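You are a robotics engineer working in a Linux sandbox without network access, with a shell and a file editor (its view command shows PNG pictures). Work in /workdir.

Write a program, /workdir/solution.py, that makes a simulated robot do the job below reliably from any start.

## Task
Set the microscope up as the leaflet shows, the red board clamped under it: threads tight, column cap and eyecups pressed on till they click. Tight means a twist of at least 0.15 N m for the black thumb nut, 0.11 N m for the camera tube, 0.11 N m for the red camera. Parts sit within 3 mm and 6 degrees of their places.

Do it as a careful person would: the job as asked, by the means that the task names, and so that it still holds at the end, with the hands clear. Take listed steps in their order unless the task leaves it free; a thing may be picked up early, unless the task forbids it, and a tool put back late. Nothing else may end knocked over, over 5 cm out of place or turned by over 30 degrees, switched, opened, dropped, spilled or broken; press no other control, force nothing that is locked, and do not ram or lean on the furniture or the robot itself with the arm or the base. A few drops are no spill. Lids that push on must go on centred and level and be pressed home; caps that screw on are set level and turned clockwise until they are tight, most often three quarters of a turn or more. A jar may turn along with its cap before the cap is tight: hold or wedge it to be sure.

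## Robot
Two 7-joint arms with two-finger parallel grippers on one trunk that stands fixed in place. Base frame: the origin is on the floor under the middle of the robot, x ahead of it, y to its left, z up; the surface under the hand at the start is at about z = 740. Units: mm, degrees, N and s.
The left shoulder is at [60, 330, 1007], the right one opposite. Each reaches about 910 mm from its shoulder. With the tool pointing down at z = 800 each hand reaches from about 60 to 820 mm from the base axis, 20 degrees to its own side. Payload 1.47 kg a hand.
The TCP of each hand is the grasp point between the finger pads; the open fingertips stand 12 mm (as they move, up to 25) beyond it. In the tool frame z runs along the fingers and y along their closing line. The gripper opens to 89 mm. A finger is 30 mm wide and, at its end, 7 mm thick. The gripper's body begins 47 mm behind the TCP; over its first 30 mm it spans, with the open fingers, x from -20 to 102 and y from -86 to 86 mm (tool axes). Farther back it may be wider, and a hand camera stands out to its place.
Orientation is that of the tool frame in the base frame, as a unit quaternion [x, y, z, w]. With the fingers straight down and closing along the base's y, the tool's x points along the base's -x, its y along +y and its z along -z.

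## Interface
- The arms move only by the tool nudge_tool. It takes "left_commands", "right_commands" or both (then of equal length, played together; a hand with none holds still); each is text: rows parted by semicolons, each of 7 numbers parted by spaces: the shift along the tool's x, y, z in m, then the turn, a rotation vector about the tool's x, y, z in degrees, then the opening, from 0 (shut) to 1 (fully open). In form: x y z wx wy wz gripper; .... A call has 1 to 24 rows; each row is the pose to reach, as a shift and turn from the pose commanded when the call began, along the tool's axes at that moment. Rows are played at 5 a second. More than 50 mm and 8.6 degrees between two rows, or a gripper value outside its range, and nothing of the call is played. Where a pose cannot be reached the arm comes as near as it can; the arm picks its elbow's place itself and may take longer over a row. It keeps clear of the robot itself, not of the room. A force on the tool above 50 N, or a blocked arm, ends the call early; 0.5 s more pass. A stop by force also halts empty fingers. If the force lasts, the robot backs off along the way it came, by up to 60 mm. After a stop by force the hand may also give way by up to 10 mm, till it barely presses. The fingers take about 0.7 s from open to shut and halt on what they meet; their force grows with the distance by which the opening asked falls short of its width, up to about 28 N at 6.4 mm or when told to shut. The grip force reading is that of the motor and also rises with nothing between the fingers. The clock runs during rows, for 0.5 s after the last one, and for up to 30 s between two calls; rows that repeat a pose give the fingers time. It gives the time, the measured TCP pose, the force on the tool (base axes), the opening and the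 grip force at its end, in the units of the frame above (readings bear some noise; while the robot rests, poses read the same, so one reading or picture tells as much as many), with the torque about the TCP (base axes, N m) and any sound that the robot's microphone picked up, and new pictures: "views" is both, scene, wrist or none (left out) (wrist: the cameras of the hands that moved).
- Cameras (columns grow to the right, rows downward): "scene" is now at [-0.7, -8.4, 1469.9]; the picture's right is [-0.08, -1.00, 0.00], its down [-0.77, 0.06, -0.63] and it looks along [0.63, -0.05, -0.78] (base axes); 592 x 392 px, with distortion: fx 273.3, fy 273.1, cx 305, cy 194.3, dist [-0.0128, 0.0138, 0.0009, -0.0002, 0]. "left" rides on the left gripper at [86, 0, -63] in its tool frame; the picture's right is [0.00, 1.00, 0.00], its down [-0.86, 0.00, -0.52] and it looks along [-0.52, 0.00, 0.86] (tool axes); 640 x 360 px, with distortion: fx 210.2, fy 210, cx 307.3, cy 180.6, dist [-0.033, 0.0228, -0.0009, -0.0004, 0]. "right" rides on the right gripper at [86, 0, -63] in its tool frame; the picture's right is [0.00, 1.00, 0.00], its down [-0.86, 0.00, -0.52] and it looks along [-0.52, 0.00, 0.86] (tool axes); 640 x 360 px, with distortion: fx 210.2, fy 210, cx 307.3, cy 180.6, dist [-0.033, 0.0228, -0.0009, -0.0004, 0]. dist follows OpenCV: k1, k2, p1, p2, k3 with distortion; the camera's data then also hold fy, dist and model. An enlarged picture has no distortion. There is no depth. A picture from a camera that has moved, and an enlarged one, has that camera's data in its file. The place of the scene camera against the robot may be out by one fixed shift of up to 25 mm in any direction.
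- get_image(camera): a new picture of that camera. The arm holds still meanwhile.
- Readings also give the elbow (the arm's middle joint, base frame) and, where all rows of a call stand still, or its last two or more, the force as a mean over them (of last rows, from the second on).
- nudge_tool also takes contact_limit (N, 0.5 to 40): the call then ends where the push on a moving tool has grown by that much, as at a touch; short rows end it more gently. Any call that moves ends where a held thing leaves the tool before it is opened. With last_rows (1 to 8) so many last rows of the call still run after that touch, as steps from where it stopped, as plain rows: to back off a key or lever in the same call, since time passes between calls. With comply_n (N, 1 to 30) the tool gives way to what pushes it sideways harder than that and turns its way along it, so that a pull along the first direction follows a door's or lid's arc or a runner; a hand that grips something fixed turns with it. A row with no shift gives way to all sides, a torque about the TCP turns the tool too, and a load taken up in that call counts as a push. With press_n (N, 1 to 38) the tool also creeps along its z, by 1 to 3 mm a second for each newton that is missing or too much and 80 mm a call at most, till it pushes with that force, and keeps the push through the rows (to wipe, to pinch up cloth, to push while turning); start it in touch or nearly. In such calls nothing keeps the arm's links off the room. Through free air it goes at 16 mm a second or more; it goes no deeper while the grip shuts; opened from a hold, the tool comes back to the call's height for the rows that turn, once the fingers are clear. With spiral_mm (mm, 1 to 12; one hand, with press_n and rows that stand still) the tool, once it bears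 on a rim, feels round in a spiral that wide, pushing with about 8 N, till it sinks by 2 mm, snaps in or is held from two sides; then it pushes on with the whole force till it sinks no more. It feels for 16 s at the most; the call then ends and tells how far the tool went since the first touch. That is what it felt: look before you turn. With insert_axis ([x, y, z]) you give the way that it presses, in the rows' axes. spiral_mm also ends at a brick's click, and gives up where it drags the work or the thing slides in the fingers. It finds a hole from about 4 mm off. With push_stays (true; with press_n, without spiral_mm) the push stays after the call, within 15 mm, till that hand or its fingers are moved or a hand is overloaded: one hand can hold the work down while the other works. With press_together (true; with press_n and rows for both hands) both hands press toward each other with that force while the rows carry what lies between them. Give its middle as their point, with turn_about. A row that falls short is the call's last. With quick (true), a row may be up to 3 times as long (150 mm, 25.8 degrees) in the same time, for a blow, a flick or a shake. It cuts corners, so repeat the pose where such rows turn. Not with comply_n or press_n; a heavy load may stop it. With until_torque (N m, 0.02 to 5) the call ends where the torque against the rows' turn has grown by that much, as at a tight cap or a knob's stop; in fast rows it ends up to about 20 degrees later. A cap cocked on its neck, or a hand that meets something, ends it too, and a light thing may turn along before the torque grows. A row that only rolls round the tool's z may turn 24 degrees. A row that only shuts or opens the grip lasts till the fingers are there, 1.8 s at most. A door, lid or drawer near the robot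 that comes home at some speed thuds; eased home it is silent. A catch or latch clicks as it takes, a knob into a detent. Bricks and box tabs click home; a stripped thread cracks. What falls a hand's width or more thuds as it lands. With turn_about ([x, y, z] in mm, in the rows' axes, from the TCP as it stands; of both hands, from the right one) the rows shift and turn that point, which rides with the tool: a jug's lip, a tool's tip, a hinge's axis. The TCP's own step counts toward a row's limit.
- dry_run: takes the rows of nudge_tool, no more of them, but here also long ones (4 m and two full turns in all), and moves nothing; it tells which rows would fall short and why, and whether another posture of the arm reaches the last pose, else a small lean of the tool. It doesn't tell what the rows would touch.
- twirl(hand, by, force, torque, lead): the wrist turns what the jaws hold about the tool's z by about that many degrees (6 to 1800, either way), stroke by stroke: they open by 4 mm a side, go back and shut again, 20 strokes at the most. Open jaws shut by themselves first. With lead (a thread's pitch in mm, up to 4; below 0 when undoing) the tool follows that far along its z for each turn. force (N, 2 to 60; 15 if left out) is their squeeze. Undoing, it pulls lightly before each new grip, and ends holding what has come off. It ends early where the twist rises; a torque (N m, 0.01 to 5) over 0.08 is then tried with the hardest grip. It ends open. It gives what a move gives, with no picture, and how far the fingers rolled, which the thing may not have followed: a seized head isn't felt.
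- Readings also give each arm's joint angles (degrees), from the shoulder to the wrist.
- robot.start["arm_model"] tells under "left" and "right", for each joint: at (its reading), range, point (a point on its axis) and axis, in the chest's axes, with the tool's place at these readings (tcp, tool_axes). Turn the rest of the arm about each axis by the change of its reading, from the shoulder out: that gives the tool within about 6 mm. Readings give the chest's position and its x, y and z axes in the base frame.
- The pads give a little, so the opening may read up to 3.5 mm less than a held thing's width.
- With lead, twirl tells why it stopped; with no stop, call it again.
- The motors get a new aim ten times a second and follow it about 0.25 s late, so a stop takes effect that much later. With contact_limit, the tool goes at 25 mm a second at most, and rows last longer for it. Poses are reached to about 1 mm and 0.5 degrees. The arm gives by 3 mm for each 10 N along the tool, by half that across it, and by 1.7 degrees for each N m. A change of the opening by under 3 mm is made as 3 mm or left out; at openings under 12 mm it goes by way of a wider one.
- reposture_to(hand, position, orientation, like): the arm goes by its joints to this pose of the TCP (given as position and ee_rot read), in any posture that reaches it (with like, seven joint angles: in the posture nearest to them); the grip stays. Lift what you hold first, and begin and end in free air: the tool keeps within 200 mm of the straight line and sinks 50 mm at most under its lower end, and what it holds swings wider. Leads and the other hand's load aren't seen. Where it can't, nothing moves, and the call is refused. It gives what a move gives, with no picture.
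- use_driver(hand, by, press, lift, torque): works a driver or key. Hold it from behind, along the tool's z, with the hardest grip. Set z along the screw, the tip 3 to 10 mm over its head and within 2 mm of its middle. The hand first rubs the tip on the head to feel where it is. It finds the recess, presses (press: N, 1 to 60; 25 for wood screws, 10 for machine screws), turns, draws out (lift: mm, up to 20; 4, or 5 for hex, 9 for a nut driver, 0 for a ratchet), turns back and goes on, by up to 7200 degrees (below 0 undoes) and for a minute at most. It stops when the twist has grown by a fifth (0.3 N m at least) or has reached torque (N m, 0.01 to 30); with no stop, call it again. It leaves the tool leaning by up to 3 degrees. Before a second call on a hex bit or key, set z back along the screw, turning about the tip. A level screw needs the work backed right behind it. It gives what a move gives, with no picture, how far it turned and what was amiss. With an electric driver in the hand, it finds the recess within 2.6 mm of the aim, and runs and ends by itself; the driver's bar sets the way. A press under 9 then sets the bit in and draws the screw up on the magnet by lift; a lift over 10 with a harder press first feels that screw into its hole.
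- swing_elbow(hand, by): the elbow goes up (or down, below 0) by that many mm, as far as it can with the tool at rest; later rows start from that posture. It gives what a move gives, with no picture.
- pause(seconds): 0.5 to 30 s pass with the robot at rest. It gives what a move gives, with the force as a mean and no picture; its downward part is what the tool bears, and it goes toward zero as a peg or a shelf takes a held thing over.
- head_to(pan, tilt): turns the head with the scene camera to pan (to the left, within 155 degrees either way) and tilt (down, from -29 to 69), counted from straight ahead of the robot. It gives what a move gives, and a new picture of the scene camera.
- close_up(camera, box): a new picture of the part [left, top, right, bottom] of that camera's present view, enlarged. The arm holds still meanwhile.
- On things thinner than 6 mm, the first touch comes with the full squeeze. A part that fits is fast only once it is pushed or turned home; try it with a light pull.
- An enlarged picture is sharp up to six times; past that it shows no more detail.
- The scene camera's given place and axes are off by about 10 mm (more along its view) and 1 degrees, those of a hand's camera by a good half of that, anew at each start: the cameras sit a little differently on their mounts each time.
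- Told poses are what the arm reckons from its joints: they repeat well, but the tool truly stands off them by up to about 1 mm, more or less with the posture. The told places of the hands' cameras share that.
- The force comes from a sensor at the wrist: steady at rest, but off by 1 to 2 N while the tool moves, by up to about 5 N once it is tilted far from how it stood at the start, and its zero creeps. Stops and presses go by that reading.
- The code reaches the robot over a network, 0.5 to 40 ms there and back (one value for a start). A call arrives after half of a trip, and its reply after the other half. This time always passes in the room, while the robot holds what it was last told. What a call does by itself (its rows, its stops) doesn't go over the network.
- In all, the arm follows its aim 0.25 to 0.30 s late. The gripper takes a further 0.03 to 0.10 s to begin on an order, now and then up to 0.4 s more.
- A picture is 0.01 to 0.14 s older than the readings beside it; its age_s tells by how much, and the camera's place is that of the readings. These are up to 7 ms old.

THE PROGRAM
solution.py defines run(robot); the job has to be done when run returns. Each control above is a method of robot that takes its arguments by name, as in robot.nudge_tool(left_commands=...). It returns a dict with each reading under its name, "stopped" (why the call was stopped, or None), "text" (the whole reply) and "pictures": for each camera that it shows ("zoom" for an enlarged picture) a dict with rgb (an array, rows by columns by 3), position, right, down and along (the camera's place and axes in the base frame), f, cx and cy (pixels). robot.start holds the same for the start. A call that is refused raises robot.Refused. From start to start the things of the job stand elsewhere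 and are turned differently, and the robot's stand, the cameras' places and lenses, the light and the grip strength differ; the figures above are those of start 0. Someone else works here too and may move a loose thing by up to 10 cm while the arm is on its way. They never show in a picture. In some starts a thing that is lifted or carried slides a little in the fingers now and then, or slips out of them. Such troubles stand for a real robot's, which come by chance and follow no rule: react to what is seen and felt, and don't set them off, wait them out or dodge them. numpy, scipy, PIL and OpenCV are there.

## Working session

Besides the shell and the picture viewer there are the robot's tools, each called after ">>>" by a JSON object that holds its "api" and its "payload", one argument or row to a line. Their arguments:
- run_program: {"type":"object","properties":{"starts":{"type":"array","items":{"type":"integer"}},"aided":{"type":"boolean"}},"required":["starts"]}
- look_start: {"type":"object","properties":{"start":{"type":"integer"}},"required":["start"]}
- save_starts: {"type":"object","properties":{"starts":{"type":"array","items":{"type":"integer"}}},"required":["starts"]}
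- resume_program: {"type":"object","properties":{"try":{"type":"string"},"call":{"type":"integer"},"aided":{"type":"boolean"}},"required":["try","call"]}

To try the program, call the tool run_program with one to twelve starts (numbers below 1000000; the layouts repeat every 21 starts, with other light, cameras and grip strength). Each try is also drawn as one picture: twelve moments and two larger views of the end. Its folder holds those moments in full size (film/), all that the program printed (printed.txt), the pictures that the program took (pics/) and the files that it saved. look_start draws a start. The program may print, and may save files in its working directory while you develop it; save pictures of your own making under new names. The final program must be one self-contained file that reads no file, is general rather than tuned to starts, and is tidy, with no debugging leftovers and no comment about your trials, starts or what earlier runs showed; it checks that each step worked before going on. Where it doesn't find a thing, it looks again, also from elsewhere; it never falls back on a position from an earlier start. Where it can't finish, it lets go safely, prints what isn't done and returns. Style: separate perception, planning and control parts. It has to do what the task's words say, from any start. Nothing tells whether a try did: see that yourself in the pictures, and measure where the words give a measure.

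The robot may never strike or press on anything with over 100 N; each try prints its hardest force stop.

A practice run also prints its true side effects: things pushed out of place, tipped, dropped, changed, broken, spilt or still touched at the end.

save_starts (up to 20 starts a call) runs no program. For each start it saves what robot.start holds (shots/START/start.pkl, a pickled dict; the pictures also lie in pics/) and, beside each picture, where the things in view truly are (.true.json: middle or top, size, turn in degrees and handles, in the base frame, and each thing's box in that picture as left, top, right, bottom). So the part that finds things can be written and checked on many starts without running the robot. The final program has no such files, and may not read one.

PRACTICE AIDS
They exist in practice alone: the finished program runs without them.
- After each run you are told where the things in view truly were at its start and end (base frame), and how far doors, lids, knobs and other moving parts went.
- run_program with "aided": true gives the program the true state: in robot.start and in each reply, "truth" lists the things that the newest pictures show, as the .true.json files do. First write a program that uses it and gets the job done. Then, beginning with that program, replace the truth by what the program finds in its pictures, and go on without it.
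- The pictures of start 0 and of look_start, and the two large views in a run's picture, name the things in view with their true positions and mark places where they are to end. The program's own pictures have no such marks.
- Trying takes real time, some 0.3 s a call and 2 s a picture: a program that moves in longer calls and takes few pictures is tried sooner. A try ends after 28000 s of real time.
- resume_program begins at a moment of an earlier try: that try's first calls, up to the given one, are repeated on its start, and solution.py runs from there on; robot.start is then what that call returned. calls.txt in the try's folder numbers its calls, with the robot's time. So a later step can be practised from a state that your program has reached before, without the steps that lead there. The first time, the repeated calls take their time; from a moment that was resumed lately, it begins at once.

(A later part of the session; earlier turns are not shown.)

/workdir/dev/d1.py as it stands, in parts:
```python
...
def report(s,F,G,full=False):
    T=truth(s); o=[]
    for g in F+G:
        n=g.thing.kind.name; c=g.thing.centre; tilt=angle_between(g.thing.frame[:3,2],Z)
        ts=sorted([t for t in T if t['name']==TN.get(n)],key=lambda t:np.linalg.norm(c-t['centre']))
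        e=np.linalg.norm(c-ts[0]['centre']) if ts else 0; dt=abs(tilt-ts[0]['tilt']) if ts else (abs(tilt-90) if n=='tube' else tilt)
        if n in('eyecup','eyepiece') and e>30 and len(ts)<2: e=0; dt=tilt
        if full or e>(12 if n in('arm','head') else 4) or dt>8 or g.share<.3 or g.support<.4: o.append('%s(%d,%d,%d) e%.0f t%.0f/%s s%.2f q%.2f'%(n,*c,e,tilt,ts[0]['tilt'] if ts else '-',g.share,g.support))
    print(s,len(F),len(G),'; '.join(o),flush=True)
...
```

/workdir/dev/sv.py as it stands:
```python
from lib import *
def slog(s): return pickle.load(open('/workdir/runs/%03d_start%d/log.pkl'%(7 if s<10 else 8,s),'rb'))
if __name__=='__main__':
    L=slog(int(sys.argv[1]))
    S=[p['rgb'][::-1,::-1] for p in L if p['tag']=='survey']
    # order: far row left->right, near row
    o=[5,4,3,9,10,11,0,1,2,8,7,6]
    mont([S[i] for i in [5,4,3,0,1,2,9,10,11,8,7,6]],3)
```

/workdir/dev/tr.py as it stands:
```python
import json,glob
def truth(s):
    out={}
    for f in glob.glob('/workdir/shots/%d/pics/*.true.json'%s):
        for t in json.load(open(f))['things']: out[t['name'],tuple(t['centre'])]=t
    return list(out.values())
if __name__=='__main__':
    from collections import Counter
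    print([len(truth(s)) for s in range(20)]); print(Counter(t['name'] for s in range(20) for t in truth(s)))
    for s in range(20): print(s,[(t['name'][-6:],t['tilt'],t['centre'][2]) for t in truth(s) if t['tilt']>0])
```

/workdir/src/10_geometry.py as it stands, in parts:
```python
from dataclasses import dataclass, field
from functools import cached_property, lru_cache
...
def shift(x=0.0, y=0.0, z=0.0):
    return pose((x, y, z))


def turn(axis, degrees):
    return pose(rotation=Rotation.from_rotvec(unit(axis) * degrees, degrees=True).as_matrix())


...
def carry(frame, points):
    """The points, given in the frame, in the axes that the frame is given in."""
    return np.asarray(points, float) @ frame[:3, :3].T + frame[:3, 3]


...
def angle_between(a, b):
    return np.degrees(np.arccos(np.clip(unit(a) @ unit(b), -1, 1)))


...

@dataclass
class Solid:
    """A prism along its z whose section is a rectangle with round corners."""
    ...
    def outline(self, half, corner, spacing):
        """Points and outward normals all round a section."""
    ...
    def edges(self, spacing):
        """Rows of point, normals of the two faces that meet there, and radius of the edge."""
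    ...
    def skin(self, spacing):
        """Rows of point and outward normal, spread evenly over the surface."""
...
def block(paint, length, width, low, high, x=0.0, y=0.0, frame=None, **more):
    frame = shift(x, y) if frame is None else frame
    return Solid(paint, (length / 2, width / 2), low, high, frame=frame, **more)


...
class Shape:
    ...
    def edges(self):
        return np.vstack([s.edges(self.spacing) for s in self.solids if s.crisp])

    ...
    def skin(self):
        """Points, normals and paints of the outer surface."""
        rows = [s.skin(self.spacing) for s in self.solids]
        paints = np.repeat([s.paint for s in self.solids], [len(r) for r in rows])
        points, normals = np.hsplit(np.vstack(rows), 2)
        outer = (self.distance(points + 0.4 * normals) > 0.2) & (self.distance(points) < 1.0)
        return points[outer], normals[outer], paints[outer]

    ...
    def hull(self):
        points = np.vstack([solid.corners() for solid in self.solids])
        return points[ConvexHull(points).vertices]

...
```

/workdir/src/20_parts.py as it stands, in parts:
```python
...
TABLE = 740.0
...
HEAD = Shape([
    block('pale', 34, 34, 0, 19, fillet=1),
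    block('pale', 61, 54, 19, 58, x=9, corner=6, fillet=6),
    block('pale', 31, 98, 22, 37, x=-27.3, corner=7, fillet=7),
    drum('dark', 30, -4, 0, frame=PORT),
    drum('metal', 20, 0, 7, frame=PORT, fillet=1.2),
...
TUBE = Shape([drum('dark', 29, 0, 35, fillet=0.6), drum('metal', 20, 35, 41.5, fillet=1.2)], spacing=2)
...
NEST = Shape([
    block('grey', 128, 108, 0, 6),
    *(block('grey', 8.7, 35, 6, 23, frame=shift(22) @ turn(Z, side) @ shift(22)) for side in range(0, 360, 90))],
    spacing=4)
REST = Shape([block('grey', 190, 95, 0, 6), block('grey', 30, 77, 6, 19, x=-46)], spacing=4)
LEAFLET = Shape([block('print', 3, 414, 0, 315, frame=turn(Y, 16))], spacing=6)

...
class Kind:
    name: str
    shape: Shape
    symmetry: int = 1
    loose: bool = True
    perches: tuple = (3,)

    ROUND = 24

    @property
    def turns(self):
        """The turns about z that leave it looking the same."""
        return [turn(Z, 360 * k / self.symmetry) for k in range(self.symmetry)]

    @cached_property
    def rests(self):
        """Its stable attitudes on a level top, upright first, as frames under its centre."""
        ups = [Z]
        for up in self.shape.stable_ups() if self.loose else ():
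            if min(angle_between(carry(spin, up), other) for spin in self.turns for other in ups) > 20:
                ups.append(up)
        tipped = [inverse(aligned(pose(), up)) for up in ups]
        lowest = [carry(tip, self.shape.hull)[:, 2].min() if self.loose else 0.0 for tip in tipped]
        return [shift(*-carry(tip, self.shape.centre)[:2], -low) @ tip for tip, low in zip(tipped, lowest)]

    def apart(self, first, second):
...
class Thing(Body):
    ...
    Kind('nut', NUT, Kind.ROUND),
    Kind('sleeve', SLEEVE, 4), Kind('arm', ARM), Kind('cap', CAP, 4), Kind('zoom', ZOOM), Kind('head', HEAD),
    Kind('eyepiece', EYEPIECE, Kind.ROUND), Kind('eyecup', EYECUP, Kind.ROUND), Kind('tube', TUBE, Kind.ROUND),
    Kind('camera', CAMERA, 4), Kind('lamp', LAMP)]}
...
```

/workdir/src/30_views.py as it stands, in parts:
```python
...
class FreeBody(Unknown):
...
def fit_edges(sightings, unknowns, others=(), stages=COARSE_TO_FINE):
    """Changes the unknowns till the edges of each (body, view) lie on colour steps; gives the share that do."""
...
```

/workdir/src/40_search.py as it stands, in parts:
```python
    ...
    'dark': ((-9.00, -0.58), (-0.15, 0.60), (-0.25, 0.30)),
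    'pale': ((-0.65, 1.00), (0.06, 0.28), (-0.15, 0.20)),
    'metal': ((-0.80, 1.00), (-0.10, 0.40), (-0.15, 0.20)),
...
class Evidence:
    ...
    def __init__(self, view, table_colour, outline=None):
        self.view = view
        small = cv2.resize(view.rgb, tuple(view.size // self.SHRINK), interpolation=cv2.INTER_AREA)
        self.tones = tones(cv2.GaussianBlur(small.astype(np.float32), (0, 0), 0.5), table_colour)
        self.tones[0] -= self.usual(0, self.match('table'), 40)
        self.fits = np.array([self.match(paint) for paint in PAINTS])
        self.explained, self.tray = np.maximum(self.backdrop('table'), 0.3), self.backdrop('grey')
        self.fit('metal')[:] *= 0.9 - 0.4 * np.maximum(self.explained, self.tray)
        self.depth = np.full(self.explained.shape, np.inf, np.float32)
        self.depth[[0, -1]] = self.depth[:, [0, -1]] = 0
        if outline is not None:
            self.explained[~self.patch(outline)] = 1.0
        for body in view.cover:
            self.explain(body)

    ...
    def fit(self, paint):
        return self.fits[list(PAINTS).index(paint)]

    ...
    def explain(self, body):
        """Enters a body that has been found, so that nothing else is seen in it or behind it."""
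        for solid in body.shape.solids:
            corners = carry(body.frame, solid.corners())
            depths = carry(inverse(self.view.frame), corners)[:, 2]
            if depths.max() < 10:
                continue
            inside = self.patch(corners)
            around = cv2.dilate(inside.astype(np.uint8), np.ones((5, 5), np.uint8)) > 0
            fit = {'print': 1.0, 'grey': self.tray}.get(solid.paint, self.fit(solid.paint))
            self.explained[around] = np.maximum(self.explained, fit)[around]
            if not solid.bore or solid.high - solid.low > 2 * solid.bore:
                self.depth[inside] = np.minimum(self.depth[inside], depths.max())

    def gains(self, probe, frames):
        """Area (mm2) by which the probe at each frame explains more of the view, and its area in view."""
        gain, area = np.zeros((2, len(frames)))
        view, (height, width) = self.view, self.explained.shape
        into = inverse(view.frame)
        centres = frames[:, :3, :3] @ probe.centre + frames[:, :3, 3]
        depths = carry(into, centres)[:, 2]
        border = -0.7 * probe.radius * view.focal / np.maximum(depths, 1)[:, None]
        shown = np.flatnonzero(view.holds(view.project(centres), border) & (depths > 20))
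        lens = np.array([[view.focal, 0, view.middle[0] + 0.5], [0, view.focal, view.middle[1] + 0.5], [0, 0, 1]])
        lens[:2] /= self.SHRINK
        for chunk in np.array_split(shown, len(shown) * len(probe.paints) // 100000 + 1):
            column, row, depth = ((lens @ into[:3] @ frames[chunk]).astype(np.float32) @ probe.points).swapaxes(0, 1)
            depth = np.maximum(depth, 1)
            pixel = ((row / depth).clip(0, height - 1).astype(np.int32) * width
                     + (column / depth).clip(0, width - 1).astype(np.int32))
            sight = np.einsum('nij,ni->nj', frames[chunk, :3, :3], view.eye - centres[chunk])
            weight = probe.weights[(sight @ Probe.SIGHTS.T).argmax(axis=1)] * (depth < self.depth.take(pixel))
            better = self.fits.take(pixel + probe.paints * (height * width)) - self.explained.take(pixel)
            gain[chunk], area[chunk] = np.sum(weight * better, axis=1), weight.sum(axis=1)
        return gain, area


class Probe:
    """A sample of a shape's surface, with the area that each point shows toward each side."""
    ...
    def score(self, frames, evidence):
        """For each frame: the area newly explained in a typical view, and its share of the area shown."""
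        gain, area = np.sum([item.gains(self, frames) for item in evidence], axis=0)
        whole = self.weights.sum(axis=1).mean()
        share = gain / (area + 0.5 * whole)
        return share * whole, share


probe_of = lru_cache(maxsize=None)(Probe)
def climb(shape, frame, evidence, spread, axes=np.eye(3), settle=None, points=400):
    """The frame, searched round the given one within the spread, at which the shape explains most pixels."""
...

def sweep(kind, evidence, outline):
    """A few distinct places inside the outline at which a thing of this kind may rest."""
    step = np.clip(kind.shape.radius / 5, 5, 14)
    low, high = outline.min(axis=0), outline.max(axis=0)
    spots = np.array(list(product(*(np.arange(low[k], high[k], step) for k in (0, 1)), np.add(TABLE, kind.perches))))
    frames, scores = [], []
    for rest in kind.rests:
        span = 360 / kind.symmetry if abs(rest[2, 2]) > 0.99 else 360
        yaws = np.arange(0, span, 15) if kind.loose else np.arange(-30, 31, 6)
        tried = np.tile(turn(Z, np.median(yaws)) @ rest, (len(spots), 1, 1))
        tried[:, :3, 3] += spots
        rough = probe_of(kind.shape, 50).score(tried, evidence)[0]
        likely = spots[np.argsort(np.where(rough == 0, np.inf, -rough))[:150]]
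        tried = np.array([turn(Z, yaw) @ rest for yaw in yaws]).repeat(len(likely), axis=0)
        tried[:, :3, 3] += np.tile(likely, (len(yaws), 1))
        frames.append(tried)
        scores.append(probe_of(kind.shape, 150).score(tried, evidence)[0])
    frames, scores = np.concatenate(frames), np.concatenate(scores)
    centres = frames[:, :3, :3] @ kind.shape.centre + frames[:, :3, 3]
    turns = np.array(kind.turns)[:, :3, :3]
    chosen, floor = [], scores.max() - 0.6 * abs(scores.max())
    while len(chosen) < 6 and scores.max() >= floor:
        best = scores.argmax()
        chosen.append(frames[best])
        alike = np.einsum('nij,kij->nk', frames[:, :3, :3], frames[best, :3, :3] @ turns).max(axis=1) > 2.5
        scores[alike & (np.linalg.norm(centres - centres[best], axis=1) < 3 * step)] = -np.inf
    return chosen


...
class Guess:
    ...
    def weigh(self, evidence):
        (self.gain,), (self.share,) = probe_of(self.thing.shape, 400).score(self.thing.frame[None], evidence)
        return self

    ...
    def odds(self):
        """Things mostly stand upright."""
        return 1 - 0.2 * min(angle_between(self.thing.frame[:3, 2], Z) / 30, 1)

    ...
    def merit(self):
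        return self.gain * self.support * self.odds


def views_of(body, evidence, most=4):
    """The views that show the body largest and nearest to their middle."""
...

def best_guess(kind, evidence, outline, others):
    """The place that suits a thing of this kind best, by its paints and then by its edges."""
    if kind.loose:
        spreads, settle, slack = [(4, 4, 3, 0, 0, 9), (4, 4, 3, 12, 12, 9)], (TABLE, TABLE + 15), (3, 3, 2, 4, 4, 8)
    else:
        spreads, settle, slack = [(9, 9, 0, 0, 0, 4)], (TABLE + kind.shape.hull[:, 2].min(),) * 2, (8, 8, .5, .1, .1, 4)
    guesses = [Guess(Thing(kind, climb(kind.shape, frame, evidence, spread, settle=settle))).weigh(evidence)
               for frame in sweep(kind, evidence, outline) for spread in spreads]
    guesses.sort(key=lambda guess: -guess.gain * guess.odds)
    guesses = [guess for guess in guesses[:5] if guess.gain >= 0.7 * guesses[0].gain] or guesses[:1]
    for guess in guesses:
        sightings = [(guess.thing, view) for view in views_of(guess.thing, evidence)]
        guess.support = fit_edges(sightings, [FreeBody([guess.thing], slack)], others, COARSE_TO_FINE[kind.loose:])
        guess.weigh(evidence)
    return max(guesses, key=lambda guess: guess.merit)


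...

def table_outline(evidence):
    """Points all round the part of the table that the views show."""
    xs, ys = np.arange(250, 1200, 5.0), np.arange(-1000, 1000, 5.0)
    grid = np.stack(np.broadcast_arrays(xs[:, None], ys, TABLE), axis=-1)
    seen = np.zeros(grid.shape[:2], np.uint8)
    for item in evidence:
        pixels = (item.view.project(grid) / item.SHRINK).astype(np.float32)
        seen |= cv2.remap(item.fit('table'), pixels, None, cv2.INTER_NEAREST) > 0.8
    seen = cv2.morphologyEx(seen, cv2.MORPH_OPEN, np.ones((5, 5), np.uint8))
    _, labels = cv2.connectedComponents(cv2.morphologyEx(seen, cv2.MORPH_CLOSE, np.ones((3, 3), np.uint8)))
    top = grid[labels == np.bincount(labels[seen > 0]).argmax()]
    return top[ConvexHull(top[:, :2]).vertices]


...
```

View /tmp/m.png

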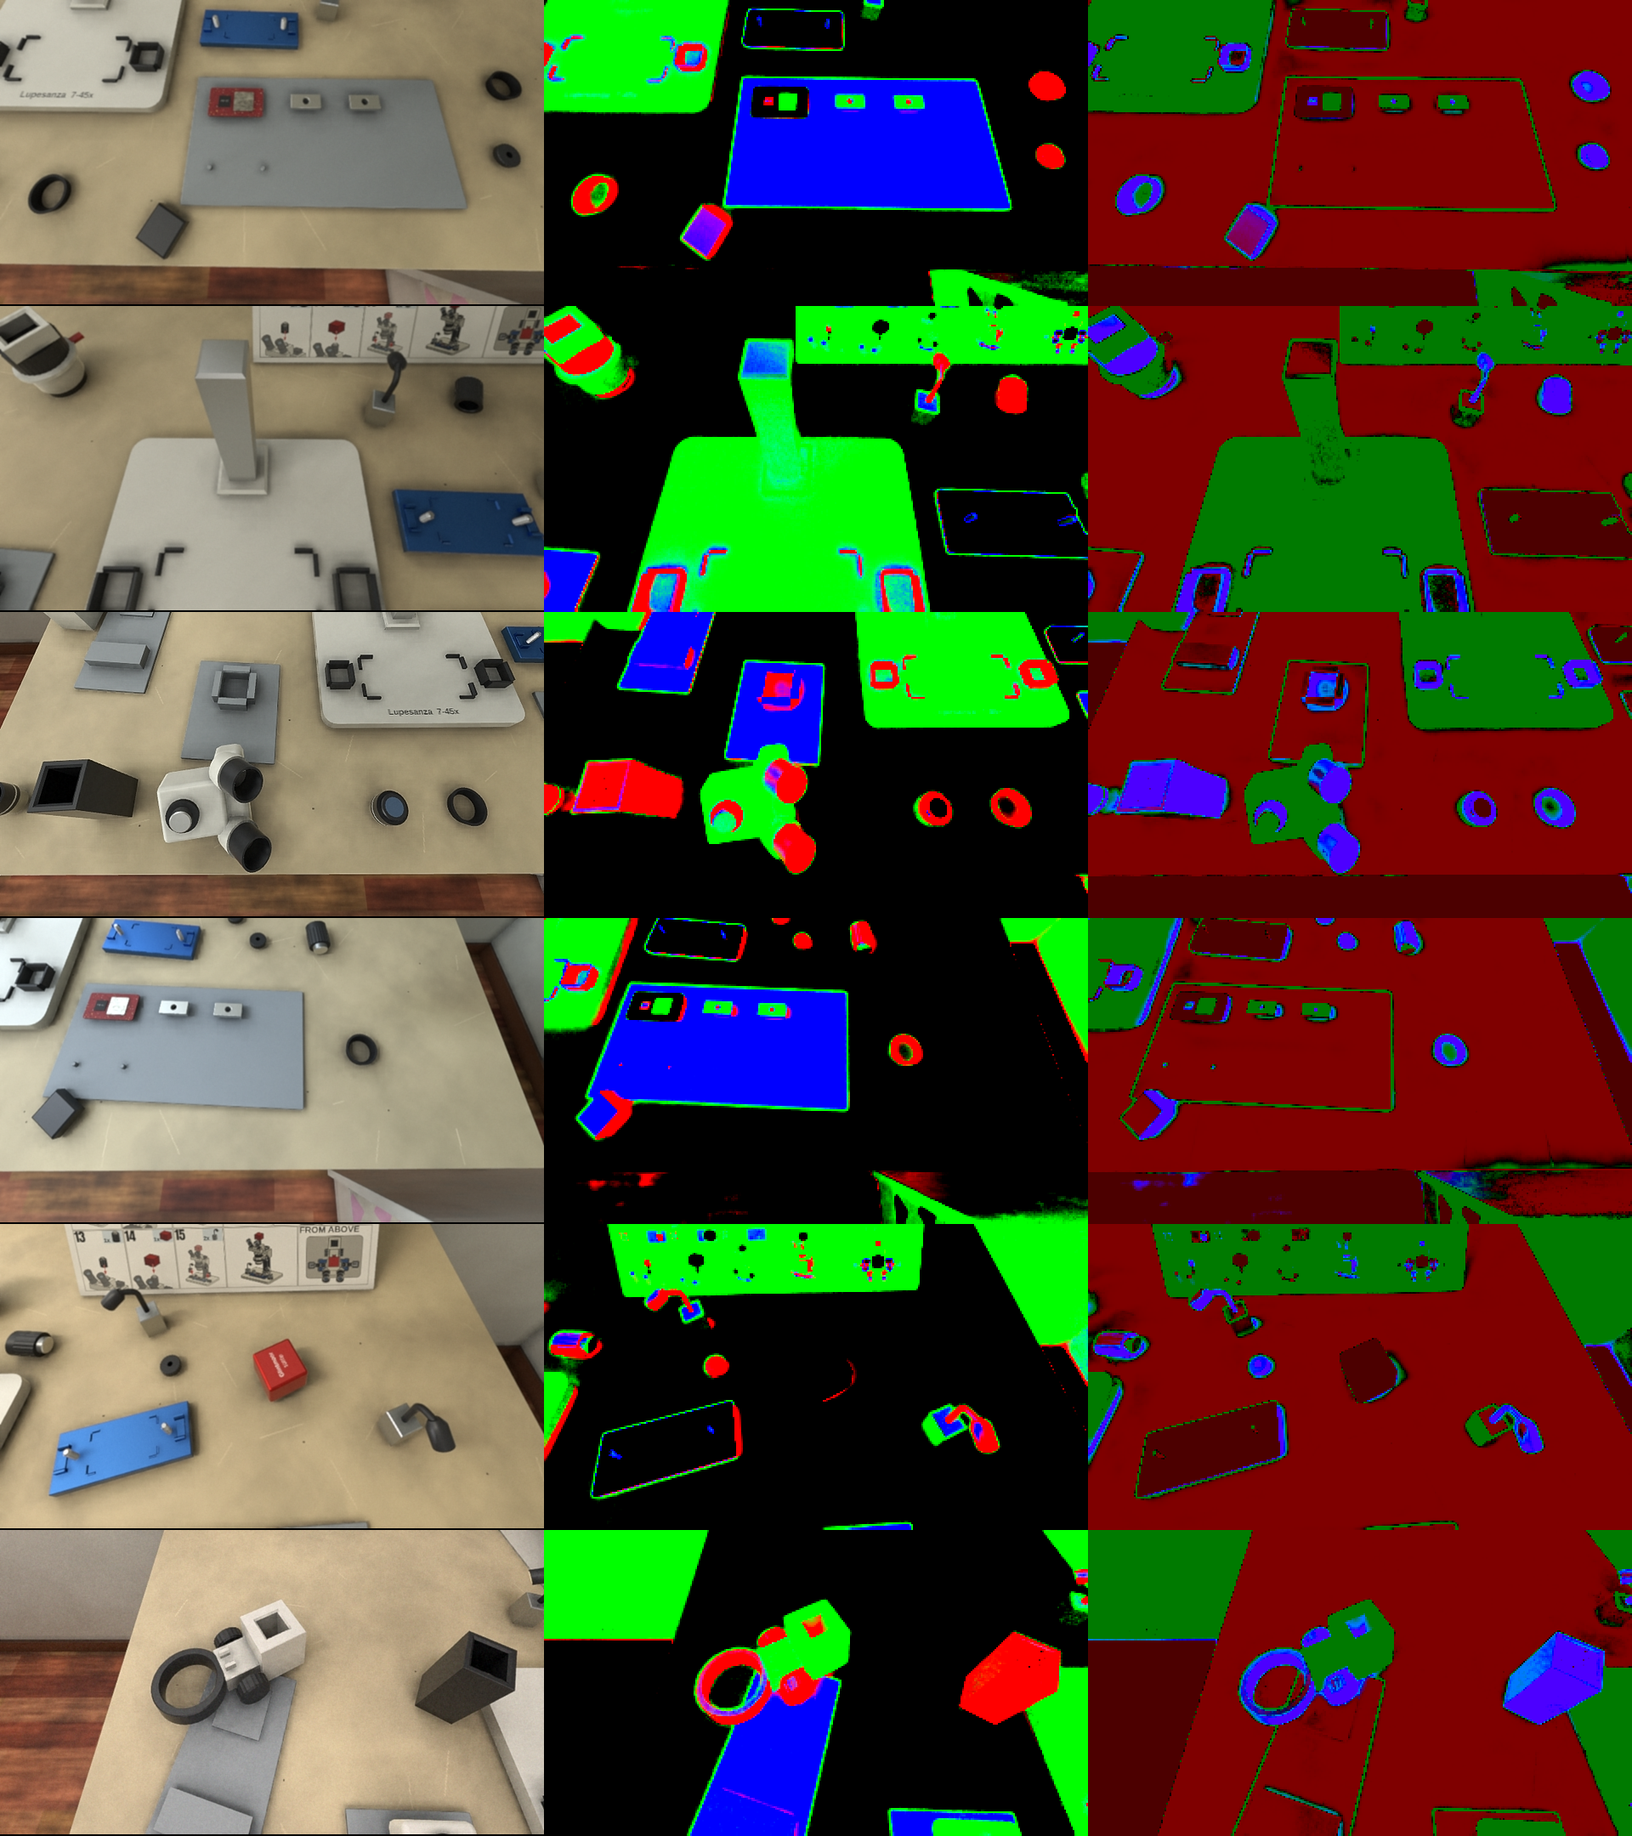

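```bash
cd /workdir; python3 - <<'E'
s=open('src/20_parts.py').read()
s=s.replace("frame=turn(Y, 16))","frame=turn(Y, 19))")
s=s.replace("""    block('grey', 128, 108, 0, 6),
""","""    block('grey', 128, 108, 0, 6),
    block('dark', 36, 36, 6, 6.5, x=22, crisp=False),
""")
open('src/20_parts.py','w').write(s)
s=open('src/40_search.py').read()
s=s.replace('''        self.fit('metal')[:] *= 0.9 - 0.4 * np.maximum(self.explained, self.tray)
''','''        self.fit('metal')[:] *= 0.85 - 0.3 * self.explained
        self.fit('dark')[:] = np.maximum(self.fit('dark'), 0.9 * self.fit('gloss'))
''')
s=s.replace("""    'pale': (""","""    'gloss': ((-9.00, -0.33), (0.20, 0.50), (-0.25, 0.30)),
    'pale': (""")
s=s.replace('''            weight = probe.weights[(sight @ Probe.SIGHTS.T).argmax(axis=1)] * (depth < self.depth.take(pixel))
            better = self.fits.take(pixel + probe.paints * (height * width)) - self.explained.take(pixel)
            gain[chunk], area[chunk] = np.sum(weight * better, axis=1), weight.sum(axis=1)''',
'''            weight, front = probe.weights[(sight @ Probe.SIGHTS.T).argmax(axis=1)], self.depth.take(pixel)
            better = self.fits.take(pixel + probe.paints * (height * width)) - self.explained.take(pixel)
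            gain[chunk] = np.sum(weight * better * (depth < front), axis=1)
            area[chunk] = np.sum(weight * (front > 0), axis=1)''')
s=s.replace("share = gain / (area + 0.5 * whole)","share = gain / (area + 0.7 * whole)")
s=s.replace("""            if not solid.bore or solid.high - solid.low > 2 * solid.bore:""","""            if not solid.bore or solid.high - solid.low > 2 * solid.bore:""")
s=s.replace("return self.gain * self.support * self.odds","return self.gain * max(self.support - 0.1, 0.01) * self.odds")
open('src/40_search.py','w').write(s)
E
cd dev; export OMP_NUM_THREADS=1 OPENBLAS_NUM_THREADS=1; (python3 d1.py 0 1 2 3 4 > /tmp/a.txt &  python3 d1.py 5 6 7 8 9 > /tmp/b.txt; wait); cat /tmp/a.txt /tmp/b.txt
```

```text
0 5 19 base(636,-91,849) e0 t0/- s0.54 q0.37; eyepiece(463,371,763) e1 t2/0 s0.30 q0.51; eyepiece(452,-25,765) e2 t1/0 s0.28 q0.42; clamp(680,-416,758) e132 t88/0 s0.29 q0.21; clamp(553,-376,756) e2 t152/0 s0.30 q0.53; nut(583,-617,749) e90 t21/0 s0.46 q0.24; lamp(926,-88,787) e215 t8/0 s0.16 q0.22; lamp(757,-241,786) e24 t3/0 s0.12 q0.38; eyecup(579,-619,748) e4 t172/0 s0.07 q0.32
  43s 1 5 19 zoom(700,228,793) e8 t1/0 s0.30 q0.54; lamp(959,-111,752) e299 t89/0 s0.12 q0.40; lamp(703,-281,783) e25 t1/0 s0.17 q0.42; eyecup(466,-255,747) e6 t1/0 s0.51 q0.41; eyepiece(481,451,765) e4 t9/0 s0.22 q0.34; nut(453,-27,748) e2 t21/0 s0.40 q0.50; clamp(660,-537,762) e184 t90/0 s0.33 q0.26; clamp(539,-398,753) e4 t176/0 s0.33 q0.63
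  35s 2 5 19 rest(765,215,748) e0 t0/- s0.28 q0.58; nest(497,180,749) e0 t0/- s0.21 q0.45; sleeve(777,51,793) e1 t0/0 s0.29 q0.60; eyepiece(487,83,763) e1 t4/0 s0.27 q0.41; eyepiece(719,420,763) e0 t1/0 s0.27 q0.53; eyecup(478,-440,757) e0 t148/0 s0.48 q0.38; eyecup(453,-124,749) e3 t178/0 s0.41 q0.30; nut(477,-5,749) e3 t176/0 s0.42 q0.40; lamp(936,-45,785) e225 t14/0 s0.11 q0.30; clamp(560,-382,757) e1 t3/0 s0.25 q0.57; clamp(556,-315,756) e1 t167/0 s0.30 q0.57
  32s 3 5 19 nest(573,140,751) e0 t0/- s0.23 q0.30; cap(490,-458,751) e3 t178/0 s0.52 q0.79; arm(764,359,767) e8 t171/9 s0.36 q0.20; eyecup(473,-182,751) e0 t165/0 s0.37 q0.33; eyecup(769,-276,747) e3 t178/0 s0.43 q0.29; nut(776,-150,748) e3 t179/0 s0.43 q0.48; nut(749,-421,747) e3 t179/0 s0.47 q0.48; eyepiece(466,29,763) e1 t2/0 s0.25 q0.42; head(579,140,791) e3 t146/0 s0.20 q0.20; lamp(689,-449,786) e1 t1/0 s0.25 q0.56; lamp(626,-516,785) e2 t0/0 s0.30 q0.54; clamp(543,-359,756) e2 t164/0 s0.30 q0.74; clamp(542,-426,755) e2 t159/0 s0.29 q0.45
  33s 4 5 19 arm(680,294,766) e9 t174/5 s0.41 q0.25; head(939,-307,786) e717 t7/0 s0.14 q0.14; lamp(447,202,786) e538 t1/0 s0.23 q0.14; eyepiece(494,-143,763) e1 t1/0 s0.27 q0.47; eyepiece(486,-522,753) e379 t91/0 s0.21 q0.15; nut(744,-296,747) e2 t73/0 s0.50 q0.42; nut(448,-648,749) e4 t164/0 s0.39 q0.44; clamp(491,255,762) e683 t91/0 s0.35 q0.16; lamp(502,211,785) e531 t2/0 s0.22 q0.11; eyecup(404,-256,748) e0 t171/0 s0.36 q0.35; eyecup(392,-671,771) e0 t81/0 s0.32 q0.28; clamp(459,256,757) e688 t176/0 s0.35 q0.12
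  32s 5 5 19 nest(563,279,751) e0 t0/- s0.21 q0.46; zoom(721,330,793) e14 t0/0 s0.33 q0.53; eyepiece(448,453,764) e2 t1/0 s0.30 q0.56; eyepiece(422,-311,755) e655 t94/0 s0.24 q0.22; cap(800,31,749) e514 t2/0 s0.36 q0.28; tube(437,-15,764) e0 t25/- s0.21 q0.35; lamp(662,-179,790) e4 t1/0 s0.28 q0.48; eyecup(438,-360,756) e0 t83/0 s0.25 q0.19; nut(411,342,752) e567 t4/0 s0.23 q0.18; clamp(551,-224,757) e1 t3/0 s0.26 q0.48; clamp(551,-291,755) e1 t1/0 s0.29 q0.47
  49s 6 5 19 nest(543,187,750) e0 t0/- s0.21 q0.31; zoom(449,68,793) e11 t0/0 s0.36 q0.56; arm(730,350,766) e10 t170/9 s0.37 q0.18; lamp(527,217,792) e361 t0/0 s0.22 q0.21; lamp(522,159,795) e333 t16/0 s0.26 q0.18; eyepiece(488,324,764) e1 t1/0 s0.28 q0.47; head(942,-99,785) e483 t2/0 s0.17 q0.00; clamp(574,185,762) e509 t166/0 s0.35 q0.12; clamp(530,-320,756) e1 t177/0 s0.32 q0.61
  44s 7 5 19 arm(741,400,765) e9 t166/5 s0.40 q0.18; eyepiece(557,267,763) e1 t2/0 s0.27 q0.46; eyecup(747,-230,757) e0 t97/0 s0.51 q0.22; eyepiece(461,-56,763) e1 t3/0 s0.28 q0.43; tube(459,-272,754) e0 t93/- s0.35 q0.36; lamp(956,-142,787) e174 t4/0 s0.12 q0.31; clamp(543,-335,755) e2 t178/0 s0.32 q0.61; clamp(543,-402,755) e2 t177/0 s0.32 q0.60; nut(519,-582,747) e2 t179/0 s0.47 q0.42; lamp(369,-588,795) e378 t139/0 s0.10 q0.07
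  36s 8 5 19 base(636,-39,849) e0 t0/- s0.56 q0.38; eyepiece(632,-545,755) e619 t80/0 s0.34 q0.22; lamp(770,-240,785) e24 t2/0 s0.22 q0.45; lamp(947,-52,753) e239 t88/0 s0.10 q0.24; tube(493,54,764) e0 t168/- s0.19 q0.42; nut(497,0,747) e2 t13/0 s0.40 q0.61; clamp(559,-318,760) e4 t79/0 s0.27 q0.38; clamp(558,-385,755) e3 t104/0 s0.28 q0.35
  33s 9 5 19 head(766,269,784) e1 t1/0 s0.41 q0.32; arm(750,492,767) e10 t169/8 s0.35 q0.22; cap(448,-107,751) e1 t9/9 s0.52 q0.39; nut(636,314,758) e600 t7/0 s0.44 q0.19; nut(668,-317,750) e5 t178/0 s0.48 q0.38; lamp(758,-120,786) e0 t1/0 s0.28 q0.50; lamp(939,-50,784) e115 t3/0 s0.13 q0.24; eyepiece(506,426,762) e2 t5/0 s0.28 q0.47; eyepiece(508,-443,764) e768 t173/0 s0.17 q0.23; eyecup(708,-286,755) e0 t84/0 s0.18 q0.14; clamp(794,-628,749) e419 t157/0 s0.31 q0.13; clamp(559,-283,757) e1 t3/0 s0.28 q0.50
  33s 
```

```bash
cd /workdir; python3 - <<'E'
s=open('src/20_parts.py').read()
s=s.replace("""    perches: tuple = (3,)
""","""    perches: tuple = (3,)
    tilts: tuple = (0,)
""")
s=s.replace("Kind('head', HEAD)","Kind('head', HEAD, tilts=(0, 34))").replace("Kind('tube', TUBE, Kind.ROUND)","Kind('tube', TUBE, Kind.ROUND, tilts=(0, 90))")
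s=s.replace("""        return [shift(*-carry(tip, self.shape.centre)[:2], -low) @ tip for tip, low in zip(tipped, lowest)]
""","""        middle = self.shape.skin[0].mean(axis=0)
        return [shift(*-carry(tip, middle)[:2], -low) @ tip for tip, low in zip(tipped, lowest)]

    def oddness(self, frame):
        \"\"\"By how many degrees its tilt differs from the ways in which it mostly lies.\"\"\"
        return np.abs(np.subtract(self.tilts, angle_between(frame[:3, 2], Z))).min()
""")
open('src/20_parts.py','w').write(s)
s=open('src/40_search.py').read()
a=s.index("def sweep("); b=s.index("@dataclass\nclass Guess")
s=s[:a]+'''def sweep(kind, rest, evidence, outline, count):
    """A few distinct places inside the outline at which a thing of this kind may lie in this attitude."""
    def scatter(yaws, spots):
        frames = np.array([turn(Z, yaw) @ rest for yaw in yaws]).repeat(len(spots), axis=0)
        frames[:, :3, 3] += np.tile(spots, (len(yaws), 1))
        return frames

    step = np.clip(kind.shape.radius / 7, 4, 14)
    low, high = outline.min(axis=0), outline.max(axis=0)
    spots = np.array(list(product(*(np.arange(low[k], high[k], step) for k in (0, 1)), np.add(TABLE, kind.perches))))
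    span = 360 / kind.symmetry if abs(rest[2, 2]) > 0.99 else 360
    yaws = np.arange(0, span, 12 if span > 15 else 15) if kind.loose else np.arange(-30, 31, 6)
    rough = probe_of(kind.shape, 40).score(scatter(yaws[::5], spots), evidence)[0]
    rough = np.where(rough == 0, -np.inf, rough).reshape(-1, len(spots)).max(axis=0)
    frames = scatter(yaws, spots[np.argsort(-rough)[:250]])
    scores = probe_of(kind.shape, 200).score(frames, evidence)[0]
    centres = frames[:, :3, :3] @ kind.shape.centre + frames[:, :3, 3]
    turns = np.array(kind.turns)[:, :3, :3]
    chosen = []
    while len(chosen) < count and scores.max() > -np.inf:
        best = scores.argmax()
        chosen.append(frames[best])
        alike = np.einsum('nij,kij->nk', frames[:, :3, :3], frames[best, :3, :3] @ turns).max(axis=1) > 2.4
        scores[alike & (np.linalg.norm(centres - centres[best], axis=1) < 5 * step)] = -np.inf
    return chosen


'''+s[b:]
s=s.replace('''        """Things mostly stand upright."""
        return 1 - 0.2 * min(angle_between(self.thing.frame[:3, 2], Z) / 30, 1)''','''        return 1 - 0.2 * min(self.thing.kind.oddness(self.thing.frame) / 30, 1)''')
a=s.index("def best_guess("); b=s.index("def table_outline(")
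s=s[:a]+'''def best_guess(kind, evidence, outline, others, anyhow):
    """The place that suits a thing of this kind best, by its paints and then by its edges."""
    if kind.loose:
        spreads, settle, slack = [(3, 3, 3, 0, 0, 7), (3, 3, 3, 14, 14, 7)], (TABLE, TABLE + 15), (3, 3, 2, 4, 4, 8)
    else:
        spreads, settle, slack = [(9, 9, 0, 0, 0, 4)], (TABLE + kind.shape.hull[:, 2].min(),) * 2, (8, 8, .5, .1, .1, 4)
    guesses = []
    for usual in (True, False)[:1 + anyhow]:
        rests = [rest for rest in kind.rests if (kind.oddness(rest) < 5) == usual]
        climbed = [Guess(Thing(kind, climb(kind.shape, frame, evidence, spread, settle=settle))).weigh(evidence)
                   for rest in rests for frame in sweep(kind, rest, evidence, outline, 4 if usual else 1)
                   for spread in spreads]
        climbed.sort(key=lambda guess: -guess.gain * guess.odds)
        guesses += [guess for guess in climbed[:6] if guess.gain >= 0.5 * climbed[0].gain] or climbed[:1]
    for guess in guesses:
        sightings = [(guess.thing, view) for view in views_of(guess.thing, evidence)]
        guess.support = fit_edges(sightings, [FreeBody([guess.thing], slack)], others, COARSE_TO_FINE[kind.loose:])
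        guess.weigh(evidence)
    return max(guesses, key=lambda guess: guess.merit)


def find_things(kinds, evidence, outline, known=(), anyhow=False):
    """Finds one thing for each of the kinds where it can, those that explain most first."""
    wanted, found = list(kinds), []
    guesses = {kind: best_guess(kind, evidence, outline, known, anyhow) for kind in dict.fromkeys(wanted)}
    while wanted:
        kind = max(wanted, key=lambda kind: guesses[kind].merit)
        guess, promised = guesses[kind], guesses[kind].gain
        if guess.weigh(evidence).gain < promised - 0.25 * abs(promised):
            guesses[kind] = best_guess(kind, evidence, outline, [*known, *(item.thing for item in found)], anyhow)
            continue
        wanted.remove(kind)
        if guess.share > 0.05:
            found.append(replace(guess))
            for item in evidence:
                item.explain(guess.thing)
    return found


'''+s[b:]
open('src/40_search.py','w').write(s)
s=open('src/10_geometry.py').read()
s=s.replace("from dataclasses import dataclass, field","from dataclasses import dataclass, field, replace")
open('src/10_geometry.py','w').write(s)
s=open('dev/d1.py').read()
s=s.replace("g.share<.3 or g.support<.4","g.share<.2 or g.support<.33").replace("e>(12 if n in('arm','head') else 4)","e>(12 if n in('arm','head') else 6)")
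open('dev/d1.py','w').write(s)
E
cd dev; export OMP_NUM_THREADS=1 OPENBLAS_NUM_THREADS=1; (python3 d1.py 0 1 2 3 4 > /tmp/a.txt &  python3 d1.py 5 6 7 8 9 > /tmp/b.txt; wait); cat /tmp/a.txt /tmp/b.txt
```

```text
0 5 19 lamp(927,-88,787) e216 t9/0 s0.16 q0.24
  40s 1 5 19 eyepiece(482,451,765) e4 t9/0 s0.24 q0.36; nut(800,-321,754) e204 t23/0 s0.58 q0.18; tube(383,-614,764) e0 t72/- s0.12 q0.42
  25s 2 5 19 lamp(947,-62,788) e217 t10/0 s0.12 q0.28
  27s 3 5 19 nest(573,140,751) e0 t0/- s0.23 q0.30
  24s 4 5 19 eyepiece(605,-685,764) e554 t42/0 s0.28 q0.15
  25s 5 5 19 nut(439,-358,747) e4 t0/47 s0.49 q0.31
  41s 6 5 19 nest(543,187,750) e0 t0/- s0.21 q0.31; zoom(449,68,793) e11 t0/0 s0.36 q0.56; lamp(916,-73,785) e125 t0/0 s0.18 q0.18; lamp(808,-7,787) e2 t1/0 s0.19 q0.57
  27s 7 5 19 sleeve(707,124,796) e2 t5/0 s0.39 q0.18
  27s 8 5 19 
  28s 9 5 19 lamp(939,-49,784) e115 t3/0 s0.13 q0.24
  29s 
```

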